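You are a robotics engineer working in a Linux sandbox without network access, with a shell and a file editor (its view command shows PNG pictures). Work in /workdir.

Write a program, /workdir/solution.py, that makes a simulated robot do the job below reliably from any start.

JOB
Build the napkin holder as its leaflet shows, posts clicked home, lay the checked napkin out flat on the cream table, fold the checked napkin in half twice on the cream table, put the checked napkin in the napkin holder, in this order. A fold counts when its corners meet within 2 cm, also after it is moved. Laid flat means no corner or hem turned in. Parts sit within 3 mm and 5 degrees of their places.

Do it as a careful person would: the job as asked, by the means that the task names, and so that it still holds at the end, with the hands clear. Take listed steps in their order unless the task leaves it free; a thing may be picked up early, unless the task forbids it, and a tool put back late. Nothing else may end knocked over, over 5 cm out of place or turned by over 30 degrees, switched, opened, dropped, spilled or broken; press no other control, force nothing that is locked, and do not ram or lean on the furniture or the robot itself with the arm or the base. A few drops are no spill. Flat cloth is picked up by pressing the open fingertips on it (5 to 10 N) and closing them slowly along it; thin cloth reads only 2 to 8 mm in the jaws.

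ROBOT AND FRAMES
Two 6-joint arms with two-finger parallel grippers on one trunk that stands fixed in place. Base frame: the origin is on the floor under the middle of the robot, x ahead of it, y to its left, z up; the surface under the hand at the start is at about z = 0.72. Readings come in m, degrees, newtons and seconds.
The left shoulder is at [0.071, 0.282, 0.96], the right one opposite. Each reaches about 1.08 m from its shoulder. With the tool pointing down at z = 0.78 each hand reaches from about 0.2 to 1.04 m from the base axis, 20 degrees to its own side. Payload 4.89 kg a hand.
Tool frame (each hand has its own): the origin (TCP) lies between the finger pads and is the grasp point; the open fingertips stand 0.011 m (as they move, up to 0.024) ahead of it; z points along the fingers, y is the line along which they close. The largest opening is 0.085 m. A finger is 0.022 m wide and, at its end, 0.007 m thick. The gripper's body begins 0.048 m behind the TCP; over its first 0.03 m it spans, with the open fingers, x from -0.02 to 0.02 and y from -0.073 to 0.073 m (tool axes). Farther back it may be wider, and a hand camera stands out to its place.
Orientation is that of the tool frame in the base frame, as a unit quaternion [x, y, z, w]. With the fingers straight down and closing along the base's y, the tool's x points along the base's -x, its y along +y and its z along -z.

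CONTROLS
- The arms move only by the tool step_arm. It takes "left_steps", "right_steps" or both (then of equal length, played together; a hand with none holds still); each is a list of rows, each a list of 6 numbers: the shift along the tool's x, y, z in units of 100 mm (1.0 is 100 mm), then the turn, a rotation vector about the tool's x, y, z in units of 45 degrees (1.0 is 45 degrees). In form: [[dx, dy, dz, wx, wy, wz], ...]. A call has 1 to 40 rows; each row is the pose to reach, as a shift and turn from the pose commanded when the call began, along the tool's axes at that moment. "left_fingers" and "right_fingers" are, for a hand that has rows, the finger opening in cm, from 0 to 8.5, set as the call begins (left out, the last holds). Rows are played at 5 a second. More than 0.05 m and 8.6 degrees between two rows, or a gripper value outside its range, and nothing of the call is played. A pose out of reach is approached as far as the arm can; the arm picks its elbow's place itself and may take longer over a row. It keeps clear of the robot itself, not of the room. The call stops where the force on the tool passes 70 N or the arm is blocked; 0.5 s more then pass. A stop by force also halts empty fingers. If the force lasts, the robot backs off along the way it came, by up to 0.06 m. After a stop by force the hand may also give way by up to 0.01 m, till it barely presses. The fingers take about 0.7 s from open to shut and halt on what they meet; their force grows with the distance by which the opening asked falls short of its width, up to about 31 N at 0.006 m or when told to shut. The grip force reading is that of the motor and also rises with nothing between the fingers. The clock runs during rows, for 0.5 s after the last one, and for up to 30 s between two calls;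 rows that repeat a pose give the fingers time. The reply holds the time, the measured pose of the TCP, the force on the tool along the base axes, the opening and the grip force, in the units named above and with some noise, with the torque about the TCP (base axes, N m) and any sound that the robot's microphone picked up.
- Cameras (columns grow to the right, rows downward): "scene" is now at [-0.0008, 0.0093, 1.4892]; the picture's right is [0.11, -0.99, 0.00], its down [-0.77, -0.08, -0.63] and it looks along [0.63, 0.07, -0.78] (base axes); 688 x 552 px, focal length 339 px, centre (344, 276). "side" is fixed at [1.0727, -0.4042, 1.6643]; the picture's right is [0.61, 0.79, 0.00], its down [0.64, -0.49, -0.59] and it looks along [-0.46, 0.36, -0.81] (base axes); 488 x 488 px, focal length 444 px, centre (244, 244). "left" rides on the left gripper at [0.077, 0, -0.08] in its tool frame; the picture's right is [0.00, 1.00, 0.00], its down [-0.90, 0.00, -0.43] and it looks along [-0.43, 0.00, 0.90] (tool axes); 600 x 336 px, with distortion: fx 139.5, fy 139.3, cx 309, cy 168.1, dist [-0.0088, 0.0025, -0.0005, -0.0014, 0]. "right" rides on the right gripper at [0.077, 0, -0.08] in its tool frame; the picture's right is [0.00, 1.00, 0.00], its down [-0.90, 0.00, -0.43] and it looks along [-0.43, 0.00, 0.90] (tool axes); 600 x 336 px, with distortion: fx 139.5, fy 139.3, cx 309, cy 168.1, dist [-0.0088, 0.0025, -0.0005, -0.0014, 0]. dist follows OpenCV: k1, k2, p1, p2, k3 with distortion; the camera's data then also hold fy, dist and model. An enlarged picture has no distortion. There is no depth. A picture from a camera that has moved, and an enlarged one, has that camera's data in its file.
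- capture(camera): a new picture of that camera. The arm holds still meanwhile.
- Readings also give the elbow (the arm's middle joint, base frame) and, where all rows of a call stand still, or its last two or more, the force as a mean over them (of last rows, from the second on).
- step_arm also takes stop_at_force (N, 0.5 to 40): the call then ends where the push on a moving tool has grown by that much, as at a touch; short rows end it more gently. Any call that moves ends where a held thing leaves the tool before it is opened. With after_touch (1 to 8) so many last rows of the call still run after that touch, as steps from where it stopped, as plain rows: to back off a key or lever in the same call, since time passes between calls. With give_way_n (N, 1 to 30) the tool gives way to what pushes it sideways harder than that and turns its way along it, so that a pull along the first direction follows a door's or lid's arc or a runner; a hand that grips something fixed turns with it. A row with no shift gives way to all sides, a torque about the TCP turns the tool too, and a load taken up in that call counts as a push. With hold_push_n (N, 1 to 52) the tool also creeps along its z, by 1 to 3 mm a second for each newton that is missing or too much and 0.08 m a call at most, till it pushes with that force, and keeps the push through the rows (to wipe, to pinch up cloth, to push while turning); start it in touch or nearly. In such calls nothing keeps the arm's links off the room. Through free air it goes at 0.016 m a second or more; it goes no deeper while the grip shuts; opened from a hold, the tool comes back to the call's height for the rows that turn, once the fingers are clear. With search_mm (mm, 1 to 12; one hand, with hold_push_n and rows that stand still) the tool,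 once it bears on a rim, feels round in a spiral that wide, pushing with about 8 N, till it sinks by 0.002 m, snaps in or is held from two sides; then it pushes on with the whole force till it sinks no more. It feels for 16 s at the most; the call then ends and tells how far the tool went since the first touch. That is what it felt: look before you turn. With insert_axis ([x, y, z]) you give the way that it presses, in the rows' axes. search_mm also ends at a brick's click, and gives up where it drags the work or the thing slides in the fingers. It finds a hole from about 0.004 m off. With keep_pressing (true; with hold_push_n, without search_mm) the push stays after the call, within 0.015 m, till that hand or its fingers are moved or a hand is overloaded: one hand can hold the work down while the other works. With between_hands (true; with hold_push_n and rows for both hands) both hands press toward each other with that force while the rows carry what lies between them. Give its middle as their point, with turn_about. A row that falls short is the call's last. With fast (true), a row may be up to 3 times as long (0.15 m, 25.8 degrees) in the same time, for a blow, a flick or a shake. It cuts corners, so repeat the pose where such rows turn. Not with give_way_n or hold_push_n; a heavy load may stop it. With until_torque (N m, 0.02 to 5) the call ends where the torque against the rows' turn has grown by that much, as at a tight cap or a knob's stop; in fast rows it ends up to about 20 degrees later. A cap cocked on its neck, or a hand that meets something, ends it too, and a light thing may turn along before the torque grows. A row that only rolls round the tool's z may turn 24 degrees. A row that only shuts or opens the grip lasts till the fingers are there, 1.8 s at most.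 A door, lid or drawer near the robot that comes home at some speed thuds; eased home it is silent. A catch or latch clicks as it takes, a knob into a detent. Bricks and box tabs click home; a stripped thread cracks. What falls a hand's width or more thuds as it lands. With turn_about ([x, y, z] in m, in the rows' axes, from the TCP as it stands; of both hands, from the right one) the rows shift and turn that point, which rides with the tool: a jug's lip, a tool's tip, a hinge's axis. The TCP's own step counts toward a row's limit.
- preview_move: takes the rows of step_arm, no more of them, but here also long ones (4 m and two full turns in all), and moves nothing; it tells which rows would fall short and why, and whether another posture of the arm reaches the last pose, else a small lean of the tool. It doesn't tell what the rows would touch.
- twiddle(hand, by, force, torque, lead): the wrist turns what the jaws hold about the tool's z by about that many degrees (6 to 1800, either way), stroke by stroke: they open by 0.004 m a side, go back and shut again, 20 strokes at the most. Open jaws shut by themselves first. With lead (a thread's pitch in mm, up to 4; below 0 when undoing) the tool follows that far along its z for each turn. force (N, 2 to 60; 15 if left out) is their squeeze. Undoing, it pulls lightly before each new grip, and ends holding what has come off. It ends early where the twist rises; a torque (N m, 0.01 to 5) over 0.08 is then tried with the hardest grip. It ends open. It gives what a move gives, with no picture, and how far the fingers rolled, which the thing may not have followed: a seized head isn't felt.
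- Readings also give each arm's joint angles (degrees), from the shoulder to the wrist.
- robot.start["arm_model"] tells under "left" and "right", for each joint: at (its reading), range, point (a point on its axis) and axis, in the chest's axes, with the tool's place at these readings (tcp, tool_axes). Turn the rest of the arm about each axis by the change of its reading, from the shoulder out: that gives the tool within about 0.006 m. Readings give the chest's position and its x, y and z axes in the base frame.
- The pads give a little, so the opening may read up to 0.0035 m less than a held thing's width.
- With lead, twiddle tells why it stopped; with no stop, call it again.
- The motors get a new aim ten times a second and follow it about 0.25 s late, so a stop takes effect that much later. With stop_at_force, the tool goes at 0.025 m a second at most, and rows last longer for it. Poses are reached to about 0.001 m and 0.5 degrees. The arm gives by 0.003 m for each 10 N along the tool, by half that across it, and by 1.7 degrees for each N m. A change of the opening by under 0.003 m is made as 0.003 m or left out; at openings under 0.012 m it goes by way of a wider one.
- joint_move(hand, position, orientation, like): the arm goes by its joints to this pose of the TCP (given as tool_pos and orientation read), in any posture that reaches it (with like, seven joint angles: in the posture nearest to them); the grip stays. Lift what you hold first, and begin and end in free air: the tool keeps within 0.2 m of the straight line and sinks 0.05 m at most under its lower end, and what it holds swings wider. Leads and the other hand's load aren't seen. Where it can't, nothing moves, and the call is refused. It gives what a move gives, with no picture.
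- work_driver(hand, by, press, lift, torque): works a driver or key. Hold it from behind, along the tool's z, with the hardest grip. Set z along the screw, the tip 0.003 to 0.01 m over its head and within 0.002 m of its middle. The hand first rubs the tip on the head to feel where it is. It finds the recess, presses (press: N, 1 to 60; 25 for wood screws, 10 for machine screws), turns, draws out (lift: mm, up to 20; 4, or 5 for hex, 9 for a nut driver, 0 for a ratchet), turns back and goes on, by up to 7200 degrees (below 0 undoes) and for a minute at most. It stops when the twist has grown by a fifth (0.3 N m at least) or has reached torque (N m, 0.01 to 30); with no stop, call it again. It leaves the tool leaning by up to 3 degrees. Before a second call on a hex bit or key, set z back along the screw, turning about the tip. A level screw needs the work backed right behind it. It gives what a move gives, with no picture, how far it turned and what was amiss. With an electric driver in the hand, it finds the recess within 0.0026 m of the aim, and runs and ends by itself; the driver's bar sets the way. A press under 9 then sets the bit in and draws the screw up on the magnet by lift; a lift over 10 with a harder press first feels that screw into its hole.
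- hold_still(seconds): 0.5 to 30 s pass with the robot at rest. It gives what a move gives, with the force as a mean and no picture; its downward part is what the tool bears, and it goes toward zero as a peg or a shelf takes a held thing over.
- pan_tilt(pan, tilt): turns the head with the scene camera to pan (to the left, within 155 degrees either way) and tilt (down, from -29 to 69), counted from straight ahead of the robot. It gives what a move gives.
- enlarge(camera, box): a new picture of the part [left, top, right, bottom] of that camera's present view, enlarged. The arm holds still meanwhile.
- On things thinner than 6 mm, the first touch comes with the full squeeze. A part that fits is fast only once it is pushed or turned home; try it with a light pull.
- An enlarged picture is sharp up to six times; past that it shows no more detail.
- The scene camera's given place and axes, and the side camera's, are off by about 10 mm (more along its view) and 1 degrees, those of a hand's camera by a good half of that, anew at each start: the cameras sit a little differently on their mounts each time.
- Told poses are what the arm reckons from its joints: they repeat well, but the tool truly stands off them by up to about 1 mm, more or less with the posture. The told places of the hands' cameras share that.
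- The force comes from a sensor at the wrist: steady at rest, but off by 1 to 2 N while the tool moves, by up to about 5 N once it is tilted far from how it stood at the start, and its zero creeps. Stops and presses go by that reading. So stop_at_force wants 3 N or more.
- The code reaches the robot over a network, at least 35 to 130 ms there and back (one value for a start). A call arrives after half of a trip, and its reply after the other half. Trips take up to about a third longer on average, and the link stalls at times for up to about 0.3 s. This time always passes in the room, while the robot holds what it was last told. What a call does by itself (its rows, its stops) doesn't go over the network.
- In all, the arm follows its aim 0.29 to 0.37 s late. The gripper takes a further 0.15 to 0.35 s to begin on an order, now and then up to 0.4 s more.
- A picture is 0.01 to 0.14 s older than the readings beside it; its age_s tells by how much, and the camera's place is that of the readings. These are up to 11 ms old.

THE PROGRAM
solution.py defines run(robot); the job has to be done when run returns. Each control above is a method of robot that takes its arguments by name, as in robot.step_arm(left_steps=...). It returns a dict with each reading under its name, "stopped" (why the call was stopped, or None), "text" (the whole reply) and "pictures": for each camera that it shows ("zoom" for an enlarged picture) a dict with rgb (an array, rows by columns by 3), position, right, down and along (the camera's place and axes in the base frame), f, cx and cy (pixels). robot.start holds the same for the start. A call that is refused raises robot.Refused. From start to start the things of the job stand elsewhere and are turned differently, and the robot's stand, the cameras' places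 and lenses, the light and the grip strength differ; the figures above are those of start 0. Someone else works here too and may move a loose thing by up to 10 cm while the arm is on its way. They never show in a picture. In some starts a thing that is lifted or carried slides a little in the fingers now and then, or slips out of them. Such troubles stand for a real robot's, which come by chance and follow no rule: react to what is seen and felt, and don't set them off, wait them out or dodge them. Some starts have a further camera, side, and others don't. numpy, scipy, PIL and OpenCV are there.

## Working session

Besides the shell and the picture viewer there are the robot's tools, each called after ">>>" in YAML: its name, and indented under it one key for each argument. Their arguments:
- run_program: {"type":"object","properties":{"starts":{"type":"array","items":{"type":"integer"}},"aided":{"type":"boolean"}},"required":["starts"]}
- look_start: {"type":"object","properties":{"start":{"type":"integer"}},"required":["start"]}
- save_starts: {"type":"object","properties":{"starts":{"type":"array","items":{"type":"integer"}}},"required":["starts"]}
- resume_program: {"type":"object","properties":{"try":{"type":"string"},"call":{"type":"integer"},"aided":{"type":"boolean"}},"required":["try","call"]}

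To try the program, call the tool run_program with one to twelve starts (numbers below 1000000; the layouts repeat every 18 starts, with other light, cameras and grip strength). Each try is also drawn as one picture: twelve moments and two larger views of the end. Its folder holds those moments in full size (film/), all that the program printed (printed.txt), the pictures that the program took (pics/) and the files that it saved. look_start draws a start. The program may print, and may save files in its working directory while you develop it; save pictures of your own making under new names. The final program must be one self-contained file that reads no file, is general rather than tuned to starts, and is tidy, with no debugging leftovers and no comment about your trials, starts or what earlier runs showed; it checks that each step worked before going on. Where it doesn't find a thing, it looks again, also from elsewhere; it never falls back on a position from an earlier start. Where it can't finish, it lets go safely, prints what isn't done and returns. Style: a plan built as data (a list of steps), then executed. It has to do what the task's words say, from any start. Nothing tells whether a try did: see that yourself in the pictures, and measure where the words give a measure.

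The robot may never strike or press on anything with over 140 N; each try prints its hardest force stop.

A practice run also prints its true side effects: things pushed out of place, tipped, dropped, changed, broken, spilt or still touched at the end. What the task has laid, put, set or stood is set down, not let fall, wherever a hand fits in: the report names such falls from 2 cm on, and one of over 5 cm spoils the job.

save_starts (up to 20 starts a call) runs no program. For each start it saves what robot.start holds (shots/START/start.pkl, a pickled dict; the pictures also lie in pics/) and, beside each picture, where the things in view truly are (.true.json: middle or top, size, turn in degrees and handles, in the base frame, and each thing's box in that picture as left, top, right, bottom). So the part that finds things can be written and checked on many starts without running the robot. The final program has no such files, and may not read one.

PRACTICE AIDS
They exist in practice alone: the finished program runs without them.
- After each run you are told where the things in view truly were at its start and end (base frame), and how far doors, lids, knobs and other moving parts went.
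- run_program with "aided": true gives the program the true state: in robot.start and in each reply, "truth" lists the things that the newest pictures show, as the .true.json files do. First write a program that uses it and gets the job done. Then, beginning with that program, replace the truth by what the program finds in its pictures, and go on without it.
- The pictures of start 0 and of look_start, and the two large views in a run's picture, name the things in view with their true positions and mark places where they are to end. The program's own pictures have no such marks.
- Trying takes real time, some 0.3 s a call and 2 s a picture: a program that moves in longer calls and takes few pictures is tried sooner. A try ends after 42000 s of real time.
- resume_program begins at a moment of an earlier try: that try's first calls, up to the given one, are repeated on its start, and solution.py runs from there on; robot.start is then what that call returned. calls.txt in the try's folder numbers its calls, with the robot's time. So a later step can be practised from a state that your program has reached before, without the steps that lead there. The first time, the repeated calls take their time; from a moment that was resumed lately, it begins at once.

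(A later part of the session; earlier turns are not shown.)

```bash
cd /workdir; cat src/core.py; cat src/x4.py
```

```text
import collections
import copy
import functools
import itertools
import re

import cv2
import numpy as np
from scipy import ndimage, optimize
from scipy.spatial.transform import Rotation

HANDS = ("left", "right")
SIDES = {"left": 1, "right": -1}
TABLE = 0.72
AHEAD, LEFT, UP = np.eye(3)
DOWN = np.diag([-1.0, 1.0, -1.0])
TIP = 0.024


class Trouble(Exception):
    """A step did not work out."""


class Spoilt(Trouble):
    """The napkin has to be laid out anew."""


# ---------------------------------------------------------------- geometry

def other(hand):
    return HANDS[hand == "left"]


def vec(*values):
    return np.array(values, float)


def norm(v):
    return float(np.linalg.norm(v))


def unit(v):
    return np.asarray(v, float) / max(norm(v), 1e-12)


def at_height(p, z):
    return vec(p[0], p[1], z)


def heading(v):
    return float(np.degrees(np.arctan2(v[1], v[0])))


def direction(degrees):
    return vec(np.cos(np.radians(degrees)), np.sin(np.radians(degrees)), 0)


def wrap(degrees, period=360.0):
    return (degrees + period / 2) % period - period / 2


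def rotation(rotvec):
    return cv2.Rodrigues(np.asarray(rotvec, float))[0]


def turn(axis, degrees):
    return rotation(unit(axis) * np.radians(degrees))


def pose(position, axes=None):
    frame = np.eye(4)
    frame[:3, 3] = position
    if axes is not None:
        frame[:3, :3] = axes
    return frame


def shifted(frame, shift):
    return pose(frame[:3, 3] + shift, frame[:3, :3])


def apply(frame, points):
    return np.asarray(points) @ frame[:3, :3].T + frame[:3, 3]


def facing(yaw, tilt=0.0, lean=0.0):
    """Tool axes: fingers down and the camera's back towards `yaw`; `tilt` swings the fingertips
    forward about the closing line, `lean` swings them to the left."""
    return turn(UP, yaw) @ turn((1, 0, 0), lean) @ turn((0, 1, 0), -tilt) @ DOWN


def swing_and_yaw(axes):
    pivot = np.cross(-UP, axes[:, 2])
    swing = unit(pivot) * np.arctan2(norm(pivot), -axes[2, 2])
    return swing, heading(-(rotation(-swing) @ axes)[:, 0])


# ---------------------------------------------------------------- the arms

class Arm:
    """Closed-form inverse kinematics of one arm, elbow up, from the robot's own arm model."""

    def __init__(self, name, start):
        model = start["arm_model"][name]
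        points = np.array(model["point"]) + start["chest position"]
        across = unit(model["axis"][1])
        flat = [p - across * (p @ across) for p in points]
        self.mirror = vec(1, -1 if name == "left" else 1, 1)
        self.root = points[0]
        self.upper, self.fore = norm(flat[3] - flat[1]), norm(flat[4] - flat[3])
        self.side = abs((points[5] - points[0]) @ across)
        self.wrist = abs((points[6] - points[5]) @ unit(model["axis"][5]))
        self.hand = abs((np.array(model["tcp"]) - model["point"][5]) @ unit(model["axis"][6]))
        self.limits = np.delete(np.array(model["range"]), 2, 0)

    def solve(self, frame):
        """Joint angles and the places of shoulder, elbow, forearm's end and two wrist joints."""
        x, z = frame[:3, 0] * self.mirror, frame[:3, 2] * self.mirror
        centre = (frame[:3, 3] - self.root) * self.mirror - z * self.hand
        if np.hypot(*centre[:2]) < self.side + 0.05:
            return None
        pan = heading(centre) - np.degrees(np.arcsin(self.side / np.hypot(*centre[:2])))
        out, across = direction(pan), direction(pan + 90)
        link = unit(np.cross(z, across))
        end = centre - link * self.wrist - across * self.side
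        bend = (end @ end - self.upper ** 2 - self.fore ** 2) / (2 * self.upper * self.fore)
        if abs(bend) >= 1:
            return None
        elbow = np.arccos(bend)
        lift = np.arctan2(end @ out, end[2]) - np.arctan2(self.fore * np.sin(elbow), self.upper + self.fore * bend)
        pitch = np.degrees(lift + elbow) - wrap(np.degrees(np.arctan2(link @ out, link[2])) - 90)
        roll = np.degrees(np.arctan2(np.cross(x, link) @ z, -x @ link))
        angles = vec(pan, np.degrees(lift), np.degrees(elbow), pitch, np.degrees(np.arccos(z @ across)), roll)
        knee = self.upper * (out * np.sin(lift) + UP * np.cos(lift))
        places = np.array([across * self.side, knee, end, end + across * self.side, centre])
        return angles, places * self.mirror + self.root

    def margin(self, frame):
        """Degrees left to the nearest joint limit or singular posture; below 0 if out of reach."""
        solution = self.solve(frame)
        if solution is None:
            return -90.0
        q = solution[0]
        return float(min((q - self.limits[:, 0]).min(), (self.limits[:, 1] - q).min(),
                         q[2] - 10, q[4] - 20, 160 - q[4]))

    def yaw(self, frame):
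        """The tool's yaw, counted so that a straight change of it keeps the last joint in range."""
        yaw = swing_and_yaw(frame[:3, :3])[1]
        solution = self.solve(frame)
        rough = heading(frame[:3, 3] - self.root) if solution is None else \
            (solution[0][0] - solution[0][5]) * self.mirror[1]
        return rough + wrap(yaw - rough)

    def line(self, begin, end):
        """The pose as a function of the share of the way, and the turn in degrees."""
        swings = [swing_and_yaw(f[:3, :3])[0] for f in (begin, end)]
        yaws = [self.yaw(f) for f in (begin, end)]

        def between(s):
            axes = rotation(swings[0] + s * (swings[1] - swings[0])) @ facing(yaws[0] + s * (yaws[1] - yaws[0]))
            return pose(begin[:3, 3] + s * (end[:3, 3] - begin[:3, 3]), axes)

        stops = [between(s)[:3, :3] for s in np.linspace(0, 1, 5)]
        return between, 4 * max(np.degrees(Rotation.from_matrix(a.T @ b).magnitude())
                                for a, b in zip(stops, stops[1:]))


class Rig:
    """The robot's calls, in poses of the base frame."""

    def __init__(self, robot):
        self.robot = robot
        self.state, self.snaps = dict(robot.start), 0
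        self.arms = {hand: Arm(hand, robot.start) for hand in HANDS}

    def call(self, name, **arguments):
        reply = getattr(self.robot, name)(**arguments)
        self.state.update(reply)
        self.snaps += bool(re.search(r"heard:.*(snap|click)", reply["text"]))
        return reply

    def tool(self, hand):
        return pose(self.state[hand + "_tool_pos"], Rotation.from_quat(self.state[hand + "_orientation"]).as_matrix())

    def place(self, hand):
        return np.array(self.state[hand + "_tool_pos"])

    def force(self, hand):
        return np.array(self.state[hand + "_ft_force"])

    def opening(self, hand):
        return self.state[hand + "_opening"]

    def rows(self, paths, speed):
        """Cut the hands' paths, which have equally many stops, into rows that they play together."""
        rows = {hand: [] for hand in paths}
        last = {hand: self.tool(hand) for hand in paths}
        for stops in zip(*paths.values()):
            goal = dict(zip(paths, stops))
            lines = {hand: self.arms[hand].line(last[hand], goal[hand]) for hand in paths}
            count = max(max(norm(goal[h][:3, 3] - last[h][:3, 3]) * 5 / speed, lines[h][1] / 8.2) for h in paths)
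            count = max(1, int(np.ceil(count - 0.02)))
            for hand in paths:
                rows[hand] += [lines[hand][0](k / count) for k in range(1, count + 1)]
            last = goal
        return rows

    def follow(self, paths, speed=0.24, fingers=None, rest=0, **options):
        """Move along straight pieces at `speed` (m/s); `fingers` is an opening in m."""
        rows = self.rows(paths, speed)
        rows = {hand: frames + frames[-1:] * rest for hand, frames in rows.items()}
        origin, count = {hand: self.tool(hand) for hand in paths}, max(map(len, rows.values()))
        for first in range(0, count, 40):
            arguments = dict(options)
            for hand, frames in rows.items():
                steps = [np.linalg.inv(origin[hand]) @ frame for frame in frames[first:first + 40]]
                arguments[hand + "_steps"] = [
                    np.r_[s[:3, 3] * 10, Rotation.from_matrix(s[:3, :3]).as_rotvec() * 4 / np.pi].tolist()
                    for s in steps]
                origin[hand] = origin[hand] @ steps[-1]
                if fingers is not None:
                    arguments[hand + "_fingers"] = 100 * float(fingers)
            reply = self.call("step_arm", **arguments)
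            # Cloth that only brushes off a finger ends a call too; the opening tells afterwards what is still held.
            parted = re.search(r"row (\d+).*left the tool", reply["stopped"] or "")
            if parted and count > 1:
                return self.follow({hand: frames[first + int(parted[1]) - 1:] for hand, frames in rows.items()}, speed, fingers, **options)
            if reply["stopped"]:
                break
        return reply

    def move(self, hand, *stops, **options):
        return self.follow({hand: stops}, **options)

    def nudge(self, hand, shift, **options):
        return self.move(hand, shifted(self.tool(hand), shift), **options)

    def stay(self, hands, rows=2, fingers=None, **options):
        for hand in [hands] if isinstance(hands, str) else hands:
            options[hand + "_steps"] = [[0.0] * 6] * rows
            if fingers is not None:
                options[hand + "_fingers"] = 100 * float(fingers)
        return self.call("step_arm", **options)
RUN, PIC = '077_start147', 82
def run(robot):
    queued()
    bench = revive(robot, RUN, PIC); rig = bench.rig; bench.seen = old_napkin(bench, RUN, PIC)
    bench.holder = pose(vec(.661, -.198, bench.holder[2, 3]), bench.holder[:3, :3])
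    G = globals(); hov = hover; G['AGAIN'] = False
    def quick(b, t, h):
        if max(gap_between(rig.tool(k), v)[1] for k, v in t.items()) > 25: return hov(b, t, h)
        glide(b, [raised(t, 0.1)], 0.15, fingers=0.038)
    G['hover'] = quick
    try: fold_again(bench)
    finally: print("".join(l[6:].split(" tool")[0].strip() + "\n" for l in open("log.txt") if l.startswith("   >>") and l.split()[1] in ('hem', 'pinch', 'thick', 'down')))
```

```bash
cd /workdir; sed -n 500,530p runs/077_start147/calls.txt | cut -c1-260; ls runs/077_start147 | head -30; ls runs/077_start147/pics | wc -l; cat runs/077_start147/printed.txt; df -h /workdir | tail -1
```

```text
500 1067.3 s step_arm
501 1067.4 s enlarge
502 1067.5 s enlarge
503 1067.6 s enlarge
504 1069.1 s step_arm
505 1070.8 s step_arm
506 1072.3 s step_arm
507 1075.7 s step_arm
508 1076.5 s step_arm
509 1078.7 s step_arm
510 1078.9 s enlarge
511 1079.0 s enlarge
512 1081.3 s step_arm
513 1082.5 s step_arm
514 1082.5 s enlarge
515 1088.3 s step_arm
516 1088.3 s enlarge
517 1090.5 s step_arm
518 1090.5 s enlarge
519 1093.5 s step_arm
520 1095.7 s step_arm
521 1096.6 s step_arm
522 1098.3 s step_arm
523 1099.8 s step_arm
524 1101.2 s step_arm
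525 1103.3 s step_arm
526 1107.4 s step_arm
527 1109.1 s step_arm
528 1109.2 s enlarge
529 1115.6 s step_arm
530 1118.9 s step_arm
c072.jpg
c073.jpg
c074.jpg
c075.jpg
c076.jpg
c077.jpg
c078.jpg
c079.jpg
c080.jpg
c081.jpg
c082.jpg
c086.jpg
c090.jpg
c091.jpg
c092.jpg
c093.jpg
c094.jpg
c095.jpg
c096.jpg
c097.jpg
c098.jpg
c099.jpg
calls.txt
d001_holder.jpg
d001_holder.pkl
d002_stock.jpg
d002_stock.pkl
d003_holder.jpg
d003_holder.pkl
d004_pick.jpg
328
click the far left post home: the part is no longer where it was
check that its corners meet: the napkin does not lie neatly in the holder
TIME UP
/dev/vda        252G   15G   67G  19% /
```

```bash
cd /workdir; cat src/bench.py src/outline.py
```

```text
# ---------------------------------------------------------------- the work place and the ways through it

def block(middle, half, axes=None):
    return pose(middle, axes), np.asarray(half, float)


def block_of(shape, frame):
    return frame @ pose(shape.middle), shape.half


def room_around(balls, blocks):
    """The least distance between balls, rows of (middle, radius), and blocks."""
    frames, halves = np.array([b[0] for b in blocks]), np.array([b[1] for b in blocks])
    beyond = np.abs((balls[:, :3] - frames[:, None, :3, 3]) @ frames[:, :3, :3]) - halves[:, None]
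    return float((np.linalg.norm(np.maximum(beyond, 0), axis=2) + np.minimum(beyond.max(2), 0) - balls[:, 3]).min())


@functools.cache
def hand_balls(opening):
    """Balls that fill the hand and its camera; the larger ones are oversized to keep them farther off."""
    tip, y = tip_reach(opening), opening / 2
    half = [(x, y + 0.0035, tip - z, 0.0035) for x in (-0.008, 0, 0.008) for z in (0.003, 0.011)]
    half += [(x, y + 0.007, tip - z, 0.007) for x in (-0.004, 0.004) for z in (0.021, 0.033)]
    half += [(0, y + 0.016, tip - 0.052, 0.016), (0, 0.045 + opening / 8, -0.064, 0.024), (0, 0.015, -0.068, 0.024)]
    middle = [(0, 0, -0.105, 0.048), (0, 0, -0.15, 0.052), (0, 0, -0.2, 0.055), (0.083, 0, -0.09, 0.027)]
    return np.array(half + [(x, -y, z, r) for x, y, z, r in half] + middle)


class Part:
    def __init__(self, shape, frame):
        self.shape, self.frame = shape, frame

    @property
    def place(self):
        return self.frame[:3, 3]


class Load:
    """A part in a hand: `frame` is its frame in the tool's, `origin` where it was taken from."""

    def __init__(self, part, hand, grip, place):
        self.shape, self.origin, self.hand, self.grip = part.shape, part.frame, hand, grip
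        self.frame = pose(place * (1, 0, 1), grip.frame[:3, :3].T)

    def tool(self, frame):
        """The tool pose that puts the part in that frame."""
        return frame @ np.linalg.inv(self.frame)


class Bench:
    """What is known of the table and the things on it; moves the hands past them."""

    def __init__(self, robot):
        self.rig = Rig(robot)
        self.eyes = {hand: Eye(self.rig, hand) for hand in HANDS}
        self.holder = self.table = self.heap = self.load = None
        self.back, self.back_end = 2.0, 2.0
        self.spot = self.berth = self.napkin = self.seen = self.trail = self.onward = None
        self.hems, self.pinches, self.rounds, self.missed = [], [], [], []
        self.turns, self.nearly, self.flipped = 0, 0, False
        self.fitted, self.loose, self.clicked = {}, [], set()

    def things(self, skip=None):
        """The plate and the parts, as (shape, frame)."""
        if self.holder is None:
            return []
        return ([(PLATE, self.holder)] + [(shape, self.holder @ SEATS[seat]) for seat, shape in self.fitted.items()]
                + [(part.shape, part.frame) for part in self.loose if part is not skip])

    def fixtures(self):
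        """The table, the robot's stand and trunk, and whatever stands behind the work and beside the table."""
        lean = turn((0, 1, 0), 30)
        blocks = [block((1, 0, TABLE - 1), (2, 2, 1)), block((-0.1, 0, 0.4), (0.28, 0.7, 0.4)), block((-0.2, 0, 0.5), (0.25, 0.06, 1)),
                  block(vec(self.back, self.back_end - 2, TABLE) + lean[:, 0], (1, 2, 0.33), lean)]
        if self.table is not None:
            (near, _, _), (far, left, _) = self.table.min(0), self.table.max(0)
            blocks += [block((near + 1, left + 1.12, TABLE), (1, 1, 0.2)), block((far + 1.01, 0, TABLE + 1.11), (1, 3, 1))]
        return blocks

    def blocks(self, skip=None):
        """All that the hands have to miss: the fixtures and the things."""
        blocks = self.fixtures()
        blocks += [block_of(SLAB if shape is PLATE else shape, frame) for shape, frame in self.things(skip)]
        if self.holder is not None:
            blocks += [(self.holder @ pose(peg), vec(0.004, 0.004, 0.009)) for peg in PEGS]
        return blocks + ([] if self.heap is None else [self.heap])

    def carries(self, hand):
        return self.load is not None and self.load.hand == hand

    def room(self, hand, tool, opening, blocks, loaded=False):
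        """The least distance of hand and wrist from the blocks; below 0 also where the arm can't take the pose."""
        arm = self.rig.arms[hand]
        if arm.margin(tool) < 4:
            return -1.0
        balls = hand_balls(round(opening, 3)).copy()
        if loaded and self.carries(hand):
            balls = np.r_[balls, np.insert(apply(self.load.frame, self.load.shape.hull), 3, 0.009, axis=1)]
        balls[:, :3] = apply(tool, balls[:, :3])
        other_arm = block(arm.root * (1, -1, 1) + (0.09, 0, 0.24), (0.13, 0.14, 0.35))
        return room_around(np.r_[balls, np.c_[arm.solve(tool)[1][2:], np.full(3, 0.075)]], blocks + [other_arm])

    def passable(self, hand, stops, blocks):
        for begin, end in zip(stops, stops[1:]):
            between, angle = self.rig.arms[hand].line(begin, end)
            count = 2 + int(max(norm(end[:3, 3] - begin[:3, 3]) / 0.025, angle / 8))
            if min(self.room(hand, between(k / count), 0.06, blocks, True) for k in range(1, count)) < 0:
                return False
        return True

    def ways(self, hand, here, goal):
        """The stops between two poses, by ever higher ways; a part is carried low where it can be."""
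        arm = self.rig.arms[hand]
        if self.carries(hand):
            yield [here, shifted(goal, UP * (here - goal)[2, 3])]
            yield [here, goal]
        for height in (0.83, 0.92, 1.05):
            first, last = (shifted(frame, UP * max(0, height - frame[2, 3])) for frame in (here, goal))
            yield [first, last]
            out = direction(heading((first + last)[:3, 3] - 2 * arm.root))
            yield [first, pose(at_height(arm.root + out * 0.5, height + 0.05), facing((arm.yaw(first) + arm.yaw(last)) / 2)), last]

    def travel(self, hand, goal, fingers=None, speed=0.24):
        """Up, across and down to the goal, by the lowest way that is free."""
        here, blocks = self.rig.tool(hand), self.blocks()
        stops = next((stops for stops in self.ways(hand, here, goal) if self.passable(hand, stops, blocks)), None)
        if stops is None:
            raise Trouble(f"no free way for the {hand} hand")
        stops = [b for a, b in zip([here] + stops, stops + [goal]) if not np.allclose(a, b)]
        reply = self.rig.move(hand, *stops or [goal], fingers=fingers, speed=speed)
        if reply["stopped"] or norm(self.rig.place(hand) - goal[:3, 3]) > 0.01:
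            raise Trouble(f"the {hand} hand did not get there: {reply['stopped']}")

    def park(self, hand):
        spot = vec(0.33, SIDES[hand] * 0.75, 1.08)
        if norm(self.rig.place(hand) - spot) > 0.05:
            self.travel(hand, pose(spot, facing(SIDES[hand] * 20)))

    def take_over(self, hand):
        """Get the other arm out of this one's way."""
        self.park(other(hand))

    def viewpoint(self, hand, target, distance, yaw=0.0):
        """A pose from which the hand's camera sees the target from as straight above as the arm allows."""
        out, blocks = heading(target - self.rig.arms[hand].root), self.blocks()
        for lean in (-10, 0, 10, 20, 30, 40, 50):
            tool = self.eyes[hand].aim(target, distance, turn(direction(out - 90), lean) @ facing(yaw))
            if self.room(hand, tool, 0.085, blocks) > 0.02:
                return tool
        return None

    def view(self, hand, points, distance, yaw=0.0):
        """Go and look at the points from above."""
        tool = self.viewpoint(hand, np.mean(points, axis=0), distance, yaw)
        if tool is None:
            raise Trouble(f"the {hand} hand's camera can't get there")
        self.take_over(hand)
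        self.travel(hand, tool, fingers=0.085)
        return self.eyes[hand].look(points)

    def nearer_hand(self, place):
        return min(HANDS, key=lambda hand: abs(norm(at_height(place - self.rig.arms[hand].root, 0)) - 0.5))

    def supports(self, middle, half, cell):
        """Points of a grid about `middle` on the table or on the plate."""
        places = Plan(middle, half, cell).grid().reshape(-1, 3)
        places = places[inside(self.table, places) > -0.01]
        on_plate = np.abs(apply(np.linalg.inv(self.holder), places)[:, :2]).max(1) < SLAB.half[0]
        places[on_plate, 2] = self.holder[2, 3]
        return places


def apart(bench, tools):
    """The least distance between the two hands and arms in these poses."""
    balls, own = [], hand_balls(0.06)
    for hand, tool in tools.items():
        arm = bench.rig.arms[hand]
        joints = (arm.solve(tool) or (None, np.array([arm.root, apply(tool, -UP * arm.hand)])))[1]
        links = np.linspace(joints[:-1], joints[1:], 5).reshape(-1, 3)
        balls.append(np.r_[np.c_[apply(tool, own[:, :3]), own[:, 3]], np.c_[links, np.full(len(links), 0.072)]])
    first, second = balls[0][:, None], balls[1]
    return (np.linalg.norm((first - second)[..., :3], axis=2) - (first + second)[..., 3]).min()


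def touching(point, axes, opening=0.0):
    """The tool pose whose fingertips stand over the point, with their lowest edge at its height."""
    drop = 0.011 * abs(axes[2, 0]) + (opening / 2 + 0.007) * abs(axes[2, 1])
    return pose(point + UP * drop - axes[:, 2] * tip_reach(opening), axes)


def area(middle, half, height=0.05):
    """The corners of a box that stands on the table."""
    return at_height(middle, TABLE + height / 2) + SIGNS * (half, half, height / 2)


# ---------------------------------------------------------------- grips and regrips

SEATS = {("post", k): pose(PEGS[k] + UP * POST.half[2]) for k in range(4)}
SEATS |= {("slat", k): pose((PEGS[k] + PEGS[(k + 1) % 4]) / 2 + UP * 0.028, turn(UP, 90 * k)) for k in range(4)}
LEFT_SLAT, NEAR_SLAT, RIGHT_SLAT, FAR_SLAT = (("slat", k) for k in range(4))
SYMMETRIES = {POST: [pose((0, 0, 0), turn(UP, 90 * k)) for k in range(4)],
              SLAT: [np.diag([a, b, a * b, 1.0]) for a in (1, -1) for b in (1, -1)]}


class Grip:
    """A tool pose in a part's frame, as deep as the fingertips can go and stay within the part's outline."""

    def __init__(self, shape, closing, angle, shift=0.0, spare=0.003):
        y = np.eye(3)[closing]
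        z = turn(y, angle) @ np.eye(3)[3 - closing]
        x, point = np.cross(y, z), vec(shift, 0, 0)
        ahead = np.abs(z) > 0.1
        depth = ((shape.half - spare - point * np.sign(z) - 0.011 * np.abs(x))[ahead] / np.abs(z[ahead])).min()
        self.frame = pose(point + z * (min(depth, 0.018) - TIP), np.column_stack([x, y, z]))
        self.width, self.centred = 2 * shape.half[closing], shift == 0
        self.cost = 12 * abs(shift) + 40 * (spare - 0.003)
        ends = apply(np.linalg.inv(self.frame), shape.corners) - (0.077, 0, -0.08)
        self.cost += 0.6 * (np.degrees(np.arctan2(ends[:, 0], ends[:, 2])).max() > 21)


GRIPS = {POST: [Grip(POST, 1, quarter + angle) for quarter in (0, 90, 180, 270) for angle in (0, 20, 33, 45, 57, 70)],
         SLAT: [Grip(SLAT, 1, angle, shift, spare) for angle in (-40, -20, 0, 20, 40)
                for shift in (0, -0.03, 0.03, -0.06, 0.06) for spare in (0.006, 0.016)]
         + [Grip(SLAT, 2, angle, shift) for angle in (-20, 0, 20) for shift in (0, -0.03, 0.03, -0.06, 0.06)]}
PLAY = 0.011


def backed(tool, shape):
    """Where a hand waits and looks before it goes to that pose."""
    return shifted(tool, UP * (0.04 if shape is POST else 0.06) - tool[:3, 2] * 0.05)


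def holds(bench, shape, frame, blocks, hands=HANDS, slant=0.3):
    """The ways to hold a part in that frame, closing about level: (hand, grip) -> (cost, tool pose)."""
    found = {}
    for symmetry, grip in itertools.product(SYMMETRIES[shape], GRIPS[shape]):
        tool = frame @ symmetry @ grip.frame
        if abs(tool[2, 1]) > slant or tool[2, 2] > -0.5:
            continue
        for hand in hands:
            arm, opening = bench.rig.arms[hand], grip.width + PLAY
            margin = arm.margin(shifted(tool, UP * 0.1))
            if margin < 6 or bench.room(hand, tool, opening, blocks) < 0.001 or arm.margin(backed(tool, shape)) < 6:
                continue
            cost = (grip.cost + 1 + tool[2, 2] + max(0, 25 - margin) / 25 + 0.3 * (hand == "left")
                    + max(0, 0.012 - bench.room(hand, tool, opening, blocks[1:])) * 80)
            if cost < found.get((hand, grip), (np.inf,))[0]:
                found[hand, grip] = cost, tool
    return found


def best_leg(first, second):
    """The cheapest way to hold a part at both ends of a carry, as (cost, hand, grip, pick pose, put pose)."""
    legs = [(1 + first[key][0] + second[key][0], *key, first[key][1], second[key][1]) for key in first if key in second]
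    return min(legs, key=lambda leg: leg[0], default=(np.inf,) + (None,) * 4)


def rests(bench, part, blocks):
    """Free frames in which the part could be put down for a new grip."""
    reach, plate = norm(part.shape.half) + 0.03, len(bench.fixtures())
    free = [place for place in bench.supports(bench.holder[:3, 3], 0.5, 0.05)
            if inside(bench.table, place) > reach and room_around(np.r_[place + UP * (reach + 0.002), reach][None], blocks) > 0
            and room_around(np.r_[place + UP * 0.013, reach][None], blocks[1:plate] + blocks[plate + 1:]) > 0
            and abs(np.abs(apply(np.linalg.inv(bench.holder), place)[:2]).max() - SLAB.half[0]) > reach]
    spots = []
    for place in sorted(free, key=lambda place: norm(place - part.place) + norm(place - bench.holder[:3, 3])):
        if len(spots) < 5 and all(norm(place - spot) > 0.12 for spot in spots):
            spots.append(place)
    kinds = [(np.eye(3), yaw) for yaw in range(0, 90 if part.shape is POST else 180, 30)]
    kinds += [(LYING, yaw) for yaw in range(0, 360, 30) if part.shape is POST]
    return [resting(part.shape, turn(UP, yaw) @ axes, spot) for spot in spots for axes, yaw in kinds]


def route(bench, part, goal):
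    """The cheapest way to get the part to the goal, with up to two regrips: its cost, its first leg and
    whether that leg ends at the goal."""
    blocks = bench.blocks(skip=part)
    start, end = holds(bench, part.shape, part.frame, blocks), holds(bench, part.shape, goal, blocks)
    direct = best_leg(start, end)
    options = [(direct[0], direct, True)]
    if start and end and direct[0] > 4:
        stops = [holds(bench, part.shape, frame, blocks) for frame in rests(bench, part, blocks)]
        lasts = [best_leg(stop, end)[0] for stop in stops]
        for stop, last in zip(stops, lasts):
            first = best_leg(start, stop)
            if first[0] < np.inf:
                last = min([last] + [best_leg(stop, later)[0] + more for later, more in zip(stops, lasts) if more < last])
                options.append((first[0] + last, first, False))
    return min(options, key=lambda option: option[0])


# ---------------------------------------------------------------- the napkin's outline

SIDE, CHECK, BLUR = 0.331, 0.083, 0.0035
Tip = collections.namedtuple("Tip", "place out angle")


class Outline:
    """The napkin as it lies, seen from above: `mask` and `shade` are maps on the plan."""

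    def __init__(self, plan, mask, shade):
        contours, _ = cv2.findContours(mask.astype(np.uint8), cv2.RETR_EXTERNAL, cv2.CHAIN_APPROX_NONE)
        rim = ndimage.gaussian_filter1d(plan.places(max(contours, key=len)[:, 0, ::-1]), 1.0, axis=0, mode="wrap")
        along = np.cumsum(np.linalg.norm(rim - np.roll(rim, 1, 0), axis=1))
        self.rim = np.column_stack([np.interp(np.arange(along[0], along[-1], 0.002), along, v) for v in rim.T])
        self.plan, self.mask, self.shade = plan, mask, shade
        self.stripes = mask & (cv2.morphologyEx(shade, cv2.MORPH_TOPHAT, np.ones((7, 7))) > 0.25)
        self.middle = plan.places(np.argwhere(mask).mean(0))
        self.share = mask.sum() * plan.cell ** 2 / SIDE ** 2
        self.depths = (ndimage.distance_transform_edt(mask) - ndimage.distance_transform_edt(~mask)) * plan.cell

    def depth(self, points):
        """How far the points lie inside the outline."""
        return ndimage.map_coordinates(self.depths, self.plan.cells(np.atleast_2d(points)).T, order=1, mode="nearest")

    def edge(self, point, way):
        """Where the cloth ends on the way from the point."""
        ray = point + np.outer(np.arange(0, SIDE, 0.001), unit(way))
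        return ray[np.argmax(self.depth(ray) < 0)] - unit(way) * BLUR

    def paleness(self, way):
        """How much paler than the cloth behind it the hem on that side is."""
        across = np.cross(UP, way)
        hem = np.array([self.edge(self.middle + across * np.ptp(self.rim @ across) * k, way) for k in np.linspace(-0.4, 0.4, 25)])
        outer, inner = (ndimage.map_coordinates(self.shade, self.plan.cells(hem - way * depth).T, order=1) for depth in (0.003, 0.02))
        return np.median(outer) - np.median(inner)

    def tip(self, way):
        """The outline's farthest point that way, the way in which it points and its angle."""
        place, cloth = self.rim[np.argmax(self.rim @ way)], self.plan.places(np.argwhere(self.mask))
        near = cloth[np.linalg.norm(cloth - place, axis=1) < 0.06]
        out = unit(place - near.mean(0))
        return Tip(place - out * BLUR, out, len(near) * self.plan.cell ** 2 / (np.pi * 0.06 ** 2) * 360)

    def top_corner(self, tip):
        """The top layer's corner: that tip, unless two stripes that cross one check from it show it to lie farther in."""
        places = Plan(tip.place, 0.07, 0.002, tip.place[2]).grid().reshape(-1, 3)
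        places = places[(np.linalg.norm(places - tip.place, axis=1) < 0.07) & (self.depth(places) > -0.018)]
        stripes, run, fits = ndimage.gaussian_filter(self.stripes.astype(float), 1.5), np.arange(0.012, 0.145, 0.004), []
        for angle, skew in itertools.product(range(-27, 28, 3), (-4, -2, 0, 2, 4)):
            a, b = (direction(heading(-tip.out) + angle + side * (45 + skew)) for side in (1, -1))
            lines = places[:, None, None] + np.array([CHECK * a + np.outer(run, b), CHECK * b + np.outer(run, a)])
            found = ndimage.map_coordinates(stripes, np.moveaxis(self.plan.cells(lines), -1, 0), order=1).mean(2)
            scores = np.sqrt(found.prod(1)) - 2.5 * np.linalg.norm(places - tip.place, axis=1)
            fits.append((scores.max(), Tip(places[scores.argmax()] + unit(a + b) * BLUR, -unit(a + b), 90 + 2 * skew)))
        score, corner = max(fits, key=lambda fit: fit[0])
        return corner if score > 0.3 and norm(corner.place - tip.place) > 0.02 and self.depth(corner.place)[0] > 0.01 else tip

    def band(self, angle):
        """The middle of the napkin along that heading if its hems ran across it, and how well the stripes agree."""
        normal = direction(angle)
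        rim = (self.rim - self.middle) @ normal
        stripes = (self.plan.places(np.argwhere(self.stripes)) - self.middle) @ normal
        spare = (SIDE - np.ptp(rim)) / 2
        middles = (rim.max() + rim.min()) / 2 + np.linspace(-1, 1, 41) * max(spare, 0)

        def near(values, line):
            return np.exp(-((values - middles[:, None] - line) / 0.005) ** 2).sum(1)

        scores = sum(near(stripes, k * CHECK) for k in (-1, 0, 1)) + sum(near(rim, k * SIDE / 2) for k in (-1, 1))
        return scores.max() * ramp(spare, -0.02, -0.003), angle, middles[scores.argmax()]

    def corners(self):
        """Where the four corners would be, in turn, if nothing were turned in."""
        first = max(self.band(angle) for angle in np.arange(0, 180, 1.5))
        first = max(self.band(first[1] + angle) for angle in np.arange(-1, 1.1, 0.5))
        second = max(self.band(first[1] + 90 + angle) for angle in np.arange(-8, 8.1, 0.5))
        normals = np.array([direction(first[1]), direction(second[1]), UP])
        return np.array([self.middle + np.linalg.solve(normals, (first[2] + a * SIDE / 2, second[2] + b * SIDE / 2, 0))
                         for a, b in ((1, 1), (-1, 1), (-1, -1), (1, -1))])

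    def gaps(self):
        """Points along the hems' proper places, corners first, as (distance from the cloth, point, way out)."""
        centre, found = self.corners.mean(0), []
        for share, (corner, following) in itertools.product(np.arange(8) / 8, zip(self.corners, np.roll(self.corners, -1, 0))):
            point = corner + share * (following - corner)
            out = unit((corner + following) / 2 - centre) if share else unit(corner - centre)
            nearest = self.rim[np.linalg.norm(self.rim - point, axis=1).argmin()]
            found.append((-self.depth(point)[0], point, unit(out * 0.008 + point - nearest)))
        return found

    def bluntness(self):
        """How far each corner falls short of the place where the two hems beside it would meet."""
        steps, meetings = np.arange(0.055, 0.16, 0.01), []
        for k, corner in enumerate(self.corners):
            lines = [(UP, 0)]
            for along in (unit(self.corners[k - 1] - corner), unit(self.corners[k - 3] - corner)):
                out = np.cross(UP, along) * np.sign(np.cross(UP, along) @ (corner - self.middle))
                slope, offset = np.polyfit(steps, [(self.edge(corner + along * step - out * 0.06, out) - corner) @ out for step in steps], 1)
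                lines.append((out - along * slope, offset))
            meetings.append(corner + np.linalg.solve(*zip(*lines)))
        return -self.depth(meetings)

    def tips(self):
        return [self.tip(unit(corner - self.corners.mean(0))) for corner in self.corners]

    def flat(self):
        """Does the whole square show, with no corner or hem turned in?"""
        if self.share < 0.945 or max(gap for gap, _, _ in self.gaps()) > 0.02:
            return False
        tips = [tip.place for tip in self.tips()]
        return self.bluntness().max() < 0.007 and min(norm(tips[k] - tips[k - 1]) for k in range(4)) > SIDE - 0.025

    def box(self):
        """The middle of the smallest rectangle around the outline and its two sides as vectors, the longer first."""
        corners = self.plan.places(cv2.boxPoints(cv2.minAreaRect(self.plan.cells(self.rim).astype(np.float32))))
        return corners.mean(0), *sorted((corners[1] - corners[0], corners[2] - corners[1]), key=norm, reverse=True)

    def measures(self, length, width):
        """Is it a rectangle of that size?"""
        _, long, short = self.box()
        return (all(-0.02 < excess < 0.016 for excess in (norm(long) - length, norm(short) - width))
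                and self.share * SIDE ** 2 > 0.85 * norm(long) * norm(short))


def blueness(view, points):
    """How much bluer than the table the points look; NaN where they are out of the picture or behind the fingers."""
    red, _, blue = untinted(view)
    rays = (points - view.place) @ view.fingers[0][1][:3, :3]
    return np.where(-rays[..., 0] < 0.65 * rays[..., 2], view.sample(view.project(points), blue - red), np.nan)


def trace(view, middle, allowed):
    """The outline of the napkin about the middle and at its height, or None, and whether all of it shows. `allowed` tells
    at which points it may lie."""
    plan = Plan(middle, 0.45, 0.002, middle[2] + 0.003)
    places = plan.grid()
    blue, red = blueness(view, places), np.nan_to_num(plan.draw(view, view.logs[..., 0]))
    shown, pale = np.isfinite(blue), red > np.percentile(view.logs[..., 0], 90) - 0.65
    # The stripes are hardly bluer than the plate, but far paler.
    blue = np.where(shown & allowed(places) & (pale | (blue > 0.42)), blue, 0)
    core = ndimage.binary_opening(blue > 0.42, iterations=2)
    labels, count = ndimage.label(ndimage.binary_dilation(core, iterations=5))
    if not count:
        return None, False
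    near = labels == 1 + ndimage.sum(core, labels, range(1, count + 1)).argmax()
    mask = ndimage.binary_fill_holes(ndimage.binary_closing(near & (blue > 0.15), iterations=2))
    mask = ndimage.binary_opening(mask)
    if mask.sum() * plan.cell ** 2 < 0.004:
        return None, False
    return Outline(plan, mask, red), bool(ndimage.binary_erosion(shown, iterations=3)[mask].all())
```

```bash
cd /workdir; grep -h RESULT runs/077_start*/log.txt; for n in 144 146 148 151 153 155; do echo $n; ls runs/077_start$n/k*.png | tr '\n' ' '; echo; done; grep -A3 ">> in o" runs/077_start148/log.txt | cut -c1-250 | head; cat mont.py
```

```text
   >> RESULT 106 across 6 rise 7 true 12 xy 12 z [1, 2, 5, 0]
   >> RESULT 108 across 8 rise 7 true 13 xy 13 z [2, 2, 5, 0]
   >> RESULT 120 across 1 rise 10 true 15 xy 15 z [9, 9, 0, 0]
   >> RESULT 122 across 7 rise 9 true 16 xy 15 z [8, 8, 0, 0]
   >> RESULT 102 across 4 rise 15 true 27 xy 25 z [0, 0, 13, 2]
   >> RESULT 104 across 2 rise 12 true 25 xy 24 z [0, 0, 10, 2]
   >> RESULT 93 across 16 rise 2 true 21 xy 21 z [0, 2, 3, 0]
   >> RESULT 114 across 18 rise 10 true 22 xy 21 z [8, 0, 2, 0]
   >> RESULT 87 across 47 rise 9 true 46 xy 46 z [10, 0, 7, 1]
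   >> RESULT 99 across 1 rise 5 true 9 xy 9 z [1, 1, 4, 0]
   >> RESULT 81 across 18 rise 4 true 19 xy 19 z [0, 0, 1, 3]
   >> RESULT 87 across 12 rise 5 true 12 xy 11 z [5, 5, 0, 1]
   >> RESULT 106 across 10 rise 10 true 17 xy 16 z [7, 8, 0, 2]
   >> RESULT 108 across 9 rise 8 true 19 xy 18 z [4, 6, 0, 1]
   >> RESULT 90 across 2 rise 6 true 11 xy 9 z [0, 2, 3, 5]
144
runs/077_start144/k105.png runs/077_start144/k106.png runs/077_start144/k107.png runs/077_start144/k108.png 
146
runs/077_start146/k119.png runs/077_start146/k120.png runs/077_start146/k121.png runs/077_start146/k122.png 
148
runs/077_start148/k101.png runs/077_start148/k102.png runs/077_start148/k103.png runs/077_start148/k104.png 
151
runs/077_start151/k098.png runs/077_start151/k099.png 
153
runs/077_start153/k086.png runs/077_start153/k087.png runs/077_start153/k105.png runs/077_start153/k106.png runs/077_start153/k107.png runs/077_start153/k108.png 
155
runs/077_start155/k089.png runs/077_start155/k090.png 
   >> in o 0.0024 [[502, -154, 13], [516, -149, 13], [511, -149, 26], [519, -172, 15]] d [15, 14, 27, 25, 17, 23] tool []
#865 t=1796.0 real=3852 enlarge {'camera': 'right', 'box': [195, 90, 425, 280]} 
   >> in o 0.0024 [[502, -154, 13], [516, -149, 13], [511, -149, 26], [519, -172, 15]] d [15, 14, 27, 25, 17, 23] tool []
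#866 t=1798.2 real=3866 step_arm {'left_steps': 4, 'left_fingers': 2.1999999999999997, 'right_steps': 4, 'right_fingers': 2.1999999999999997} | l [0.6552, -0.1728, 0.768] F[0.0, 0.2, 0.8] o=0.0224 g=0.0 | r [0.6607, -0.3018, 0.7669] F[-0.2, -0.3, 0.0
#867 t=1800.3 real=3872 step_arm {'left_steps': 7, 'right_steps': 7} | l [0.6647, -0.1708, 0.8849] F[0.5, 0.3, 0.3] o=0.0224 g=0.0 | r [0.6676, -0.3024, 0.8838] F[-0.2, -0.4, -0.3] o=0.0224 g=0.0 
#868 t=1802.1 real=3873 step_arm {'left_steps': 5, 'right_steps': 5} | l [0.6225, -0.0497, 0.9608] F[0.7, 0.4, 0.4] o=0.0224 g=0.0 | r [0.6093, -0.3942, 0.9597] F[-0.1, 0.2, -0.2] o=0.0224 g=0.1 
#!/usr/bin/env python3
"""mont.py out cols scale files..."""
import sys,cv2,numpy as np,os
out,cols,sc=sys.argv[1],int(sys.argv[2]),float(sys.argv[3])
ims=[]
for f in sys.argv[4:]:
    i=cv2.imread(f); i=cv2.resize(i,None,fx=sc,fy=sc,interpolation=cv2.INTER_AREA)
    cv2.putText(i,os.path.basename(f)[:-4],(3,14),0,0.45,(0,0,255),1); ims.append(i)
W=max(i.shape[1] for i in ims); rows=[]
for k in range(0,len(ims),cols):
    g=ims[k:k+cols]; H=max(i.shape[0] for i in g); r=np.zeros((H,W*cols,3),np.uint8)
    for j,i in enumerate(g): r[:i.shape[0],j*W:j*W+i.shape[1]]=i
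    rows.append(r)
cv2.imwrite('/workdir/tmp/'+out+'.png',np.vstack(rows))
```

```bash
cd /workdir; R=runs/077_start; ./mont.py k 4 0.75 ${R}148/k101.png ${R}148/k102.png ${R}146/k119.png ${R}146/k120.png ${R}144/k105.png ${R}144/k106.png ${R}153/k105.png ${R}153/k106.png ${R}155/k089.png ${R}155/k090.png ${R}151/k098.png ${R}151/k099.png
```

```text
(no output)
```

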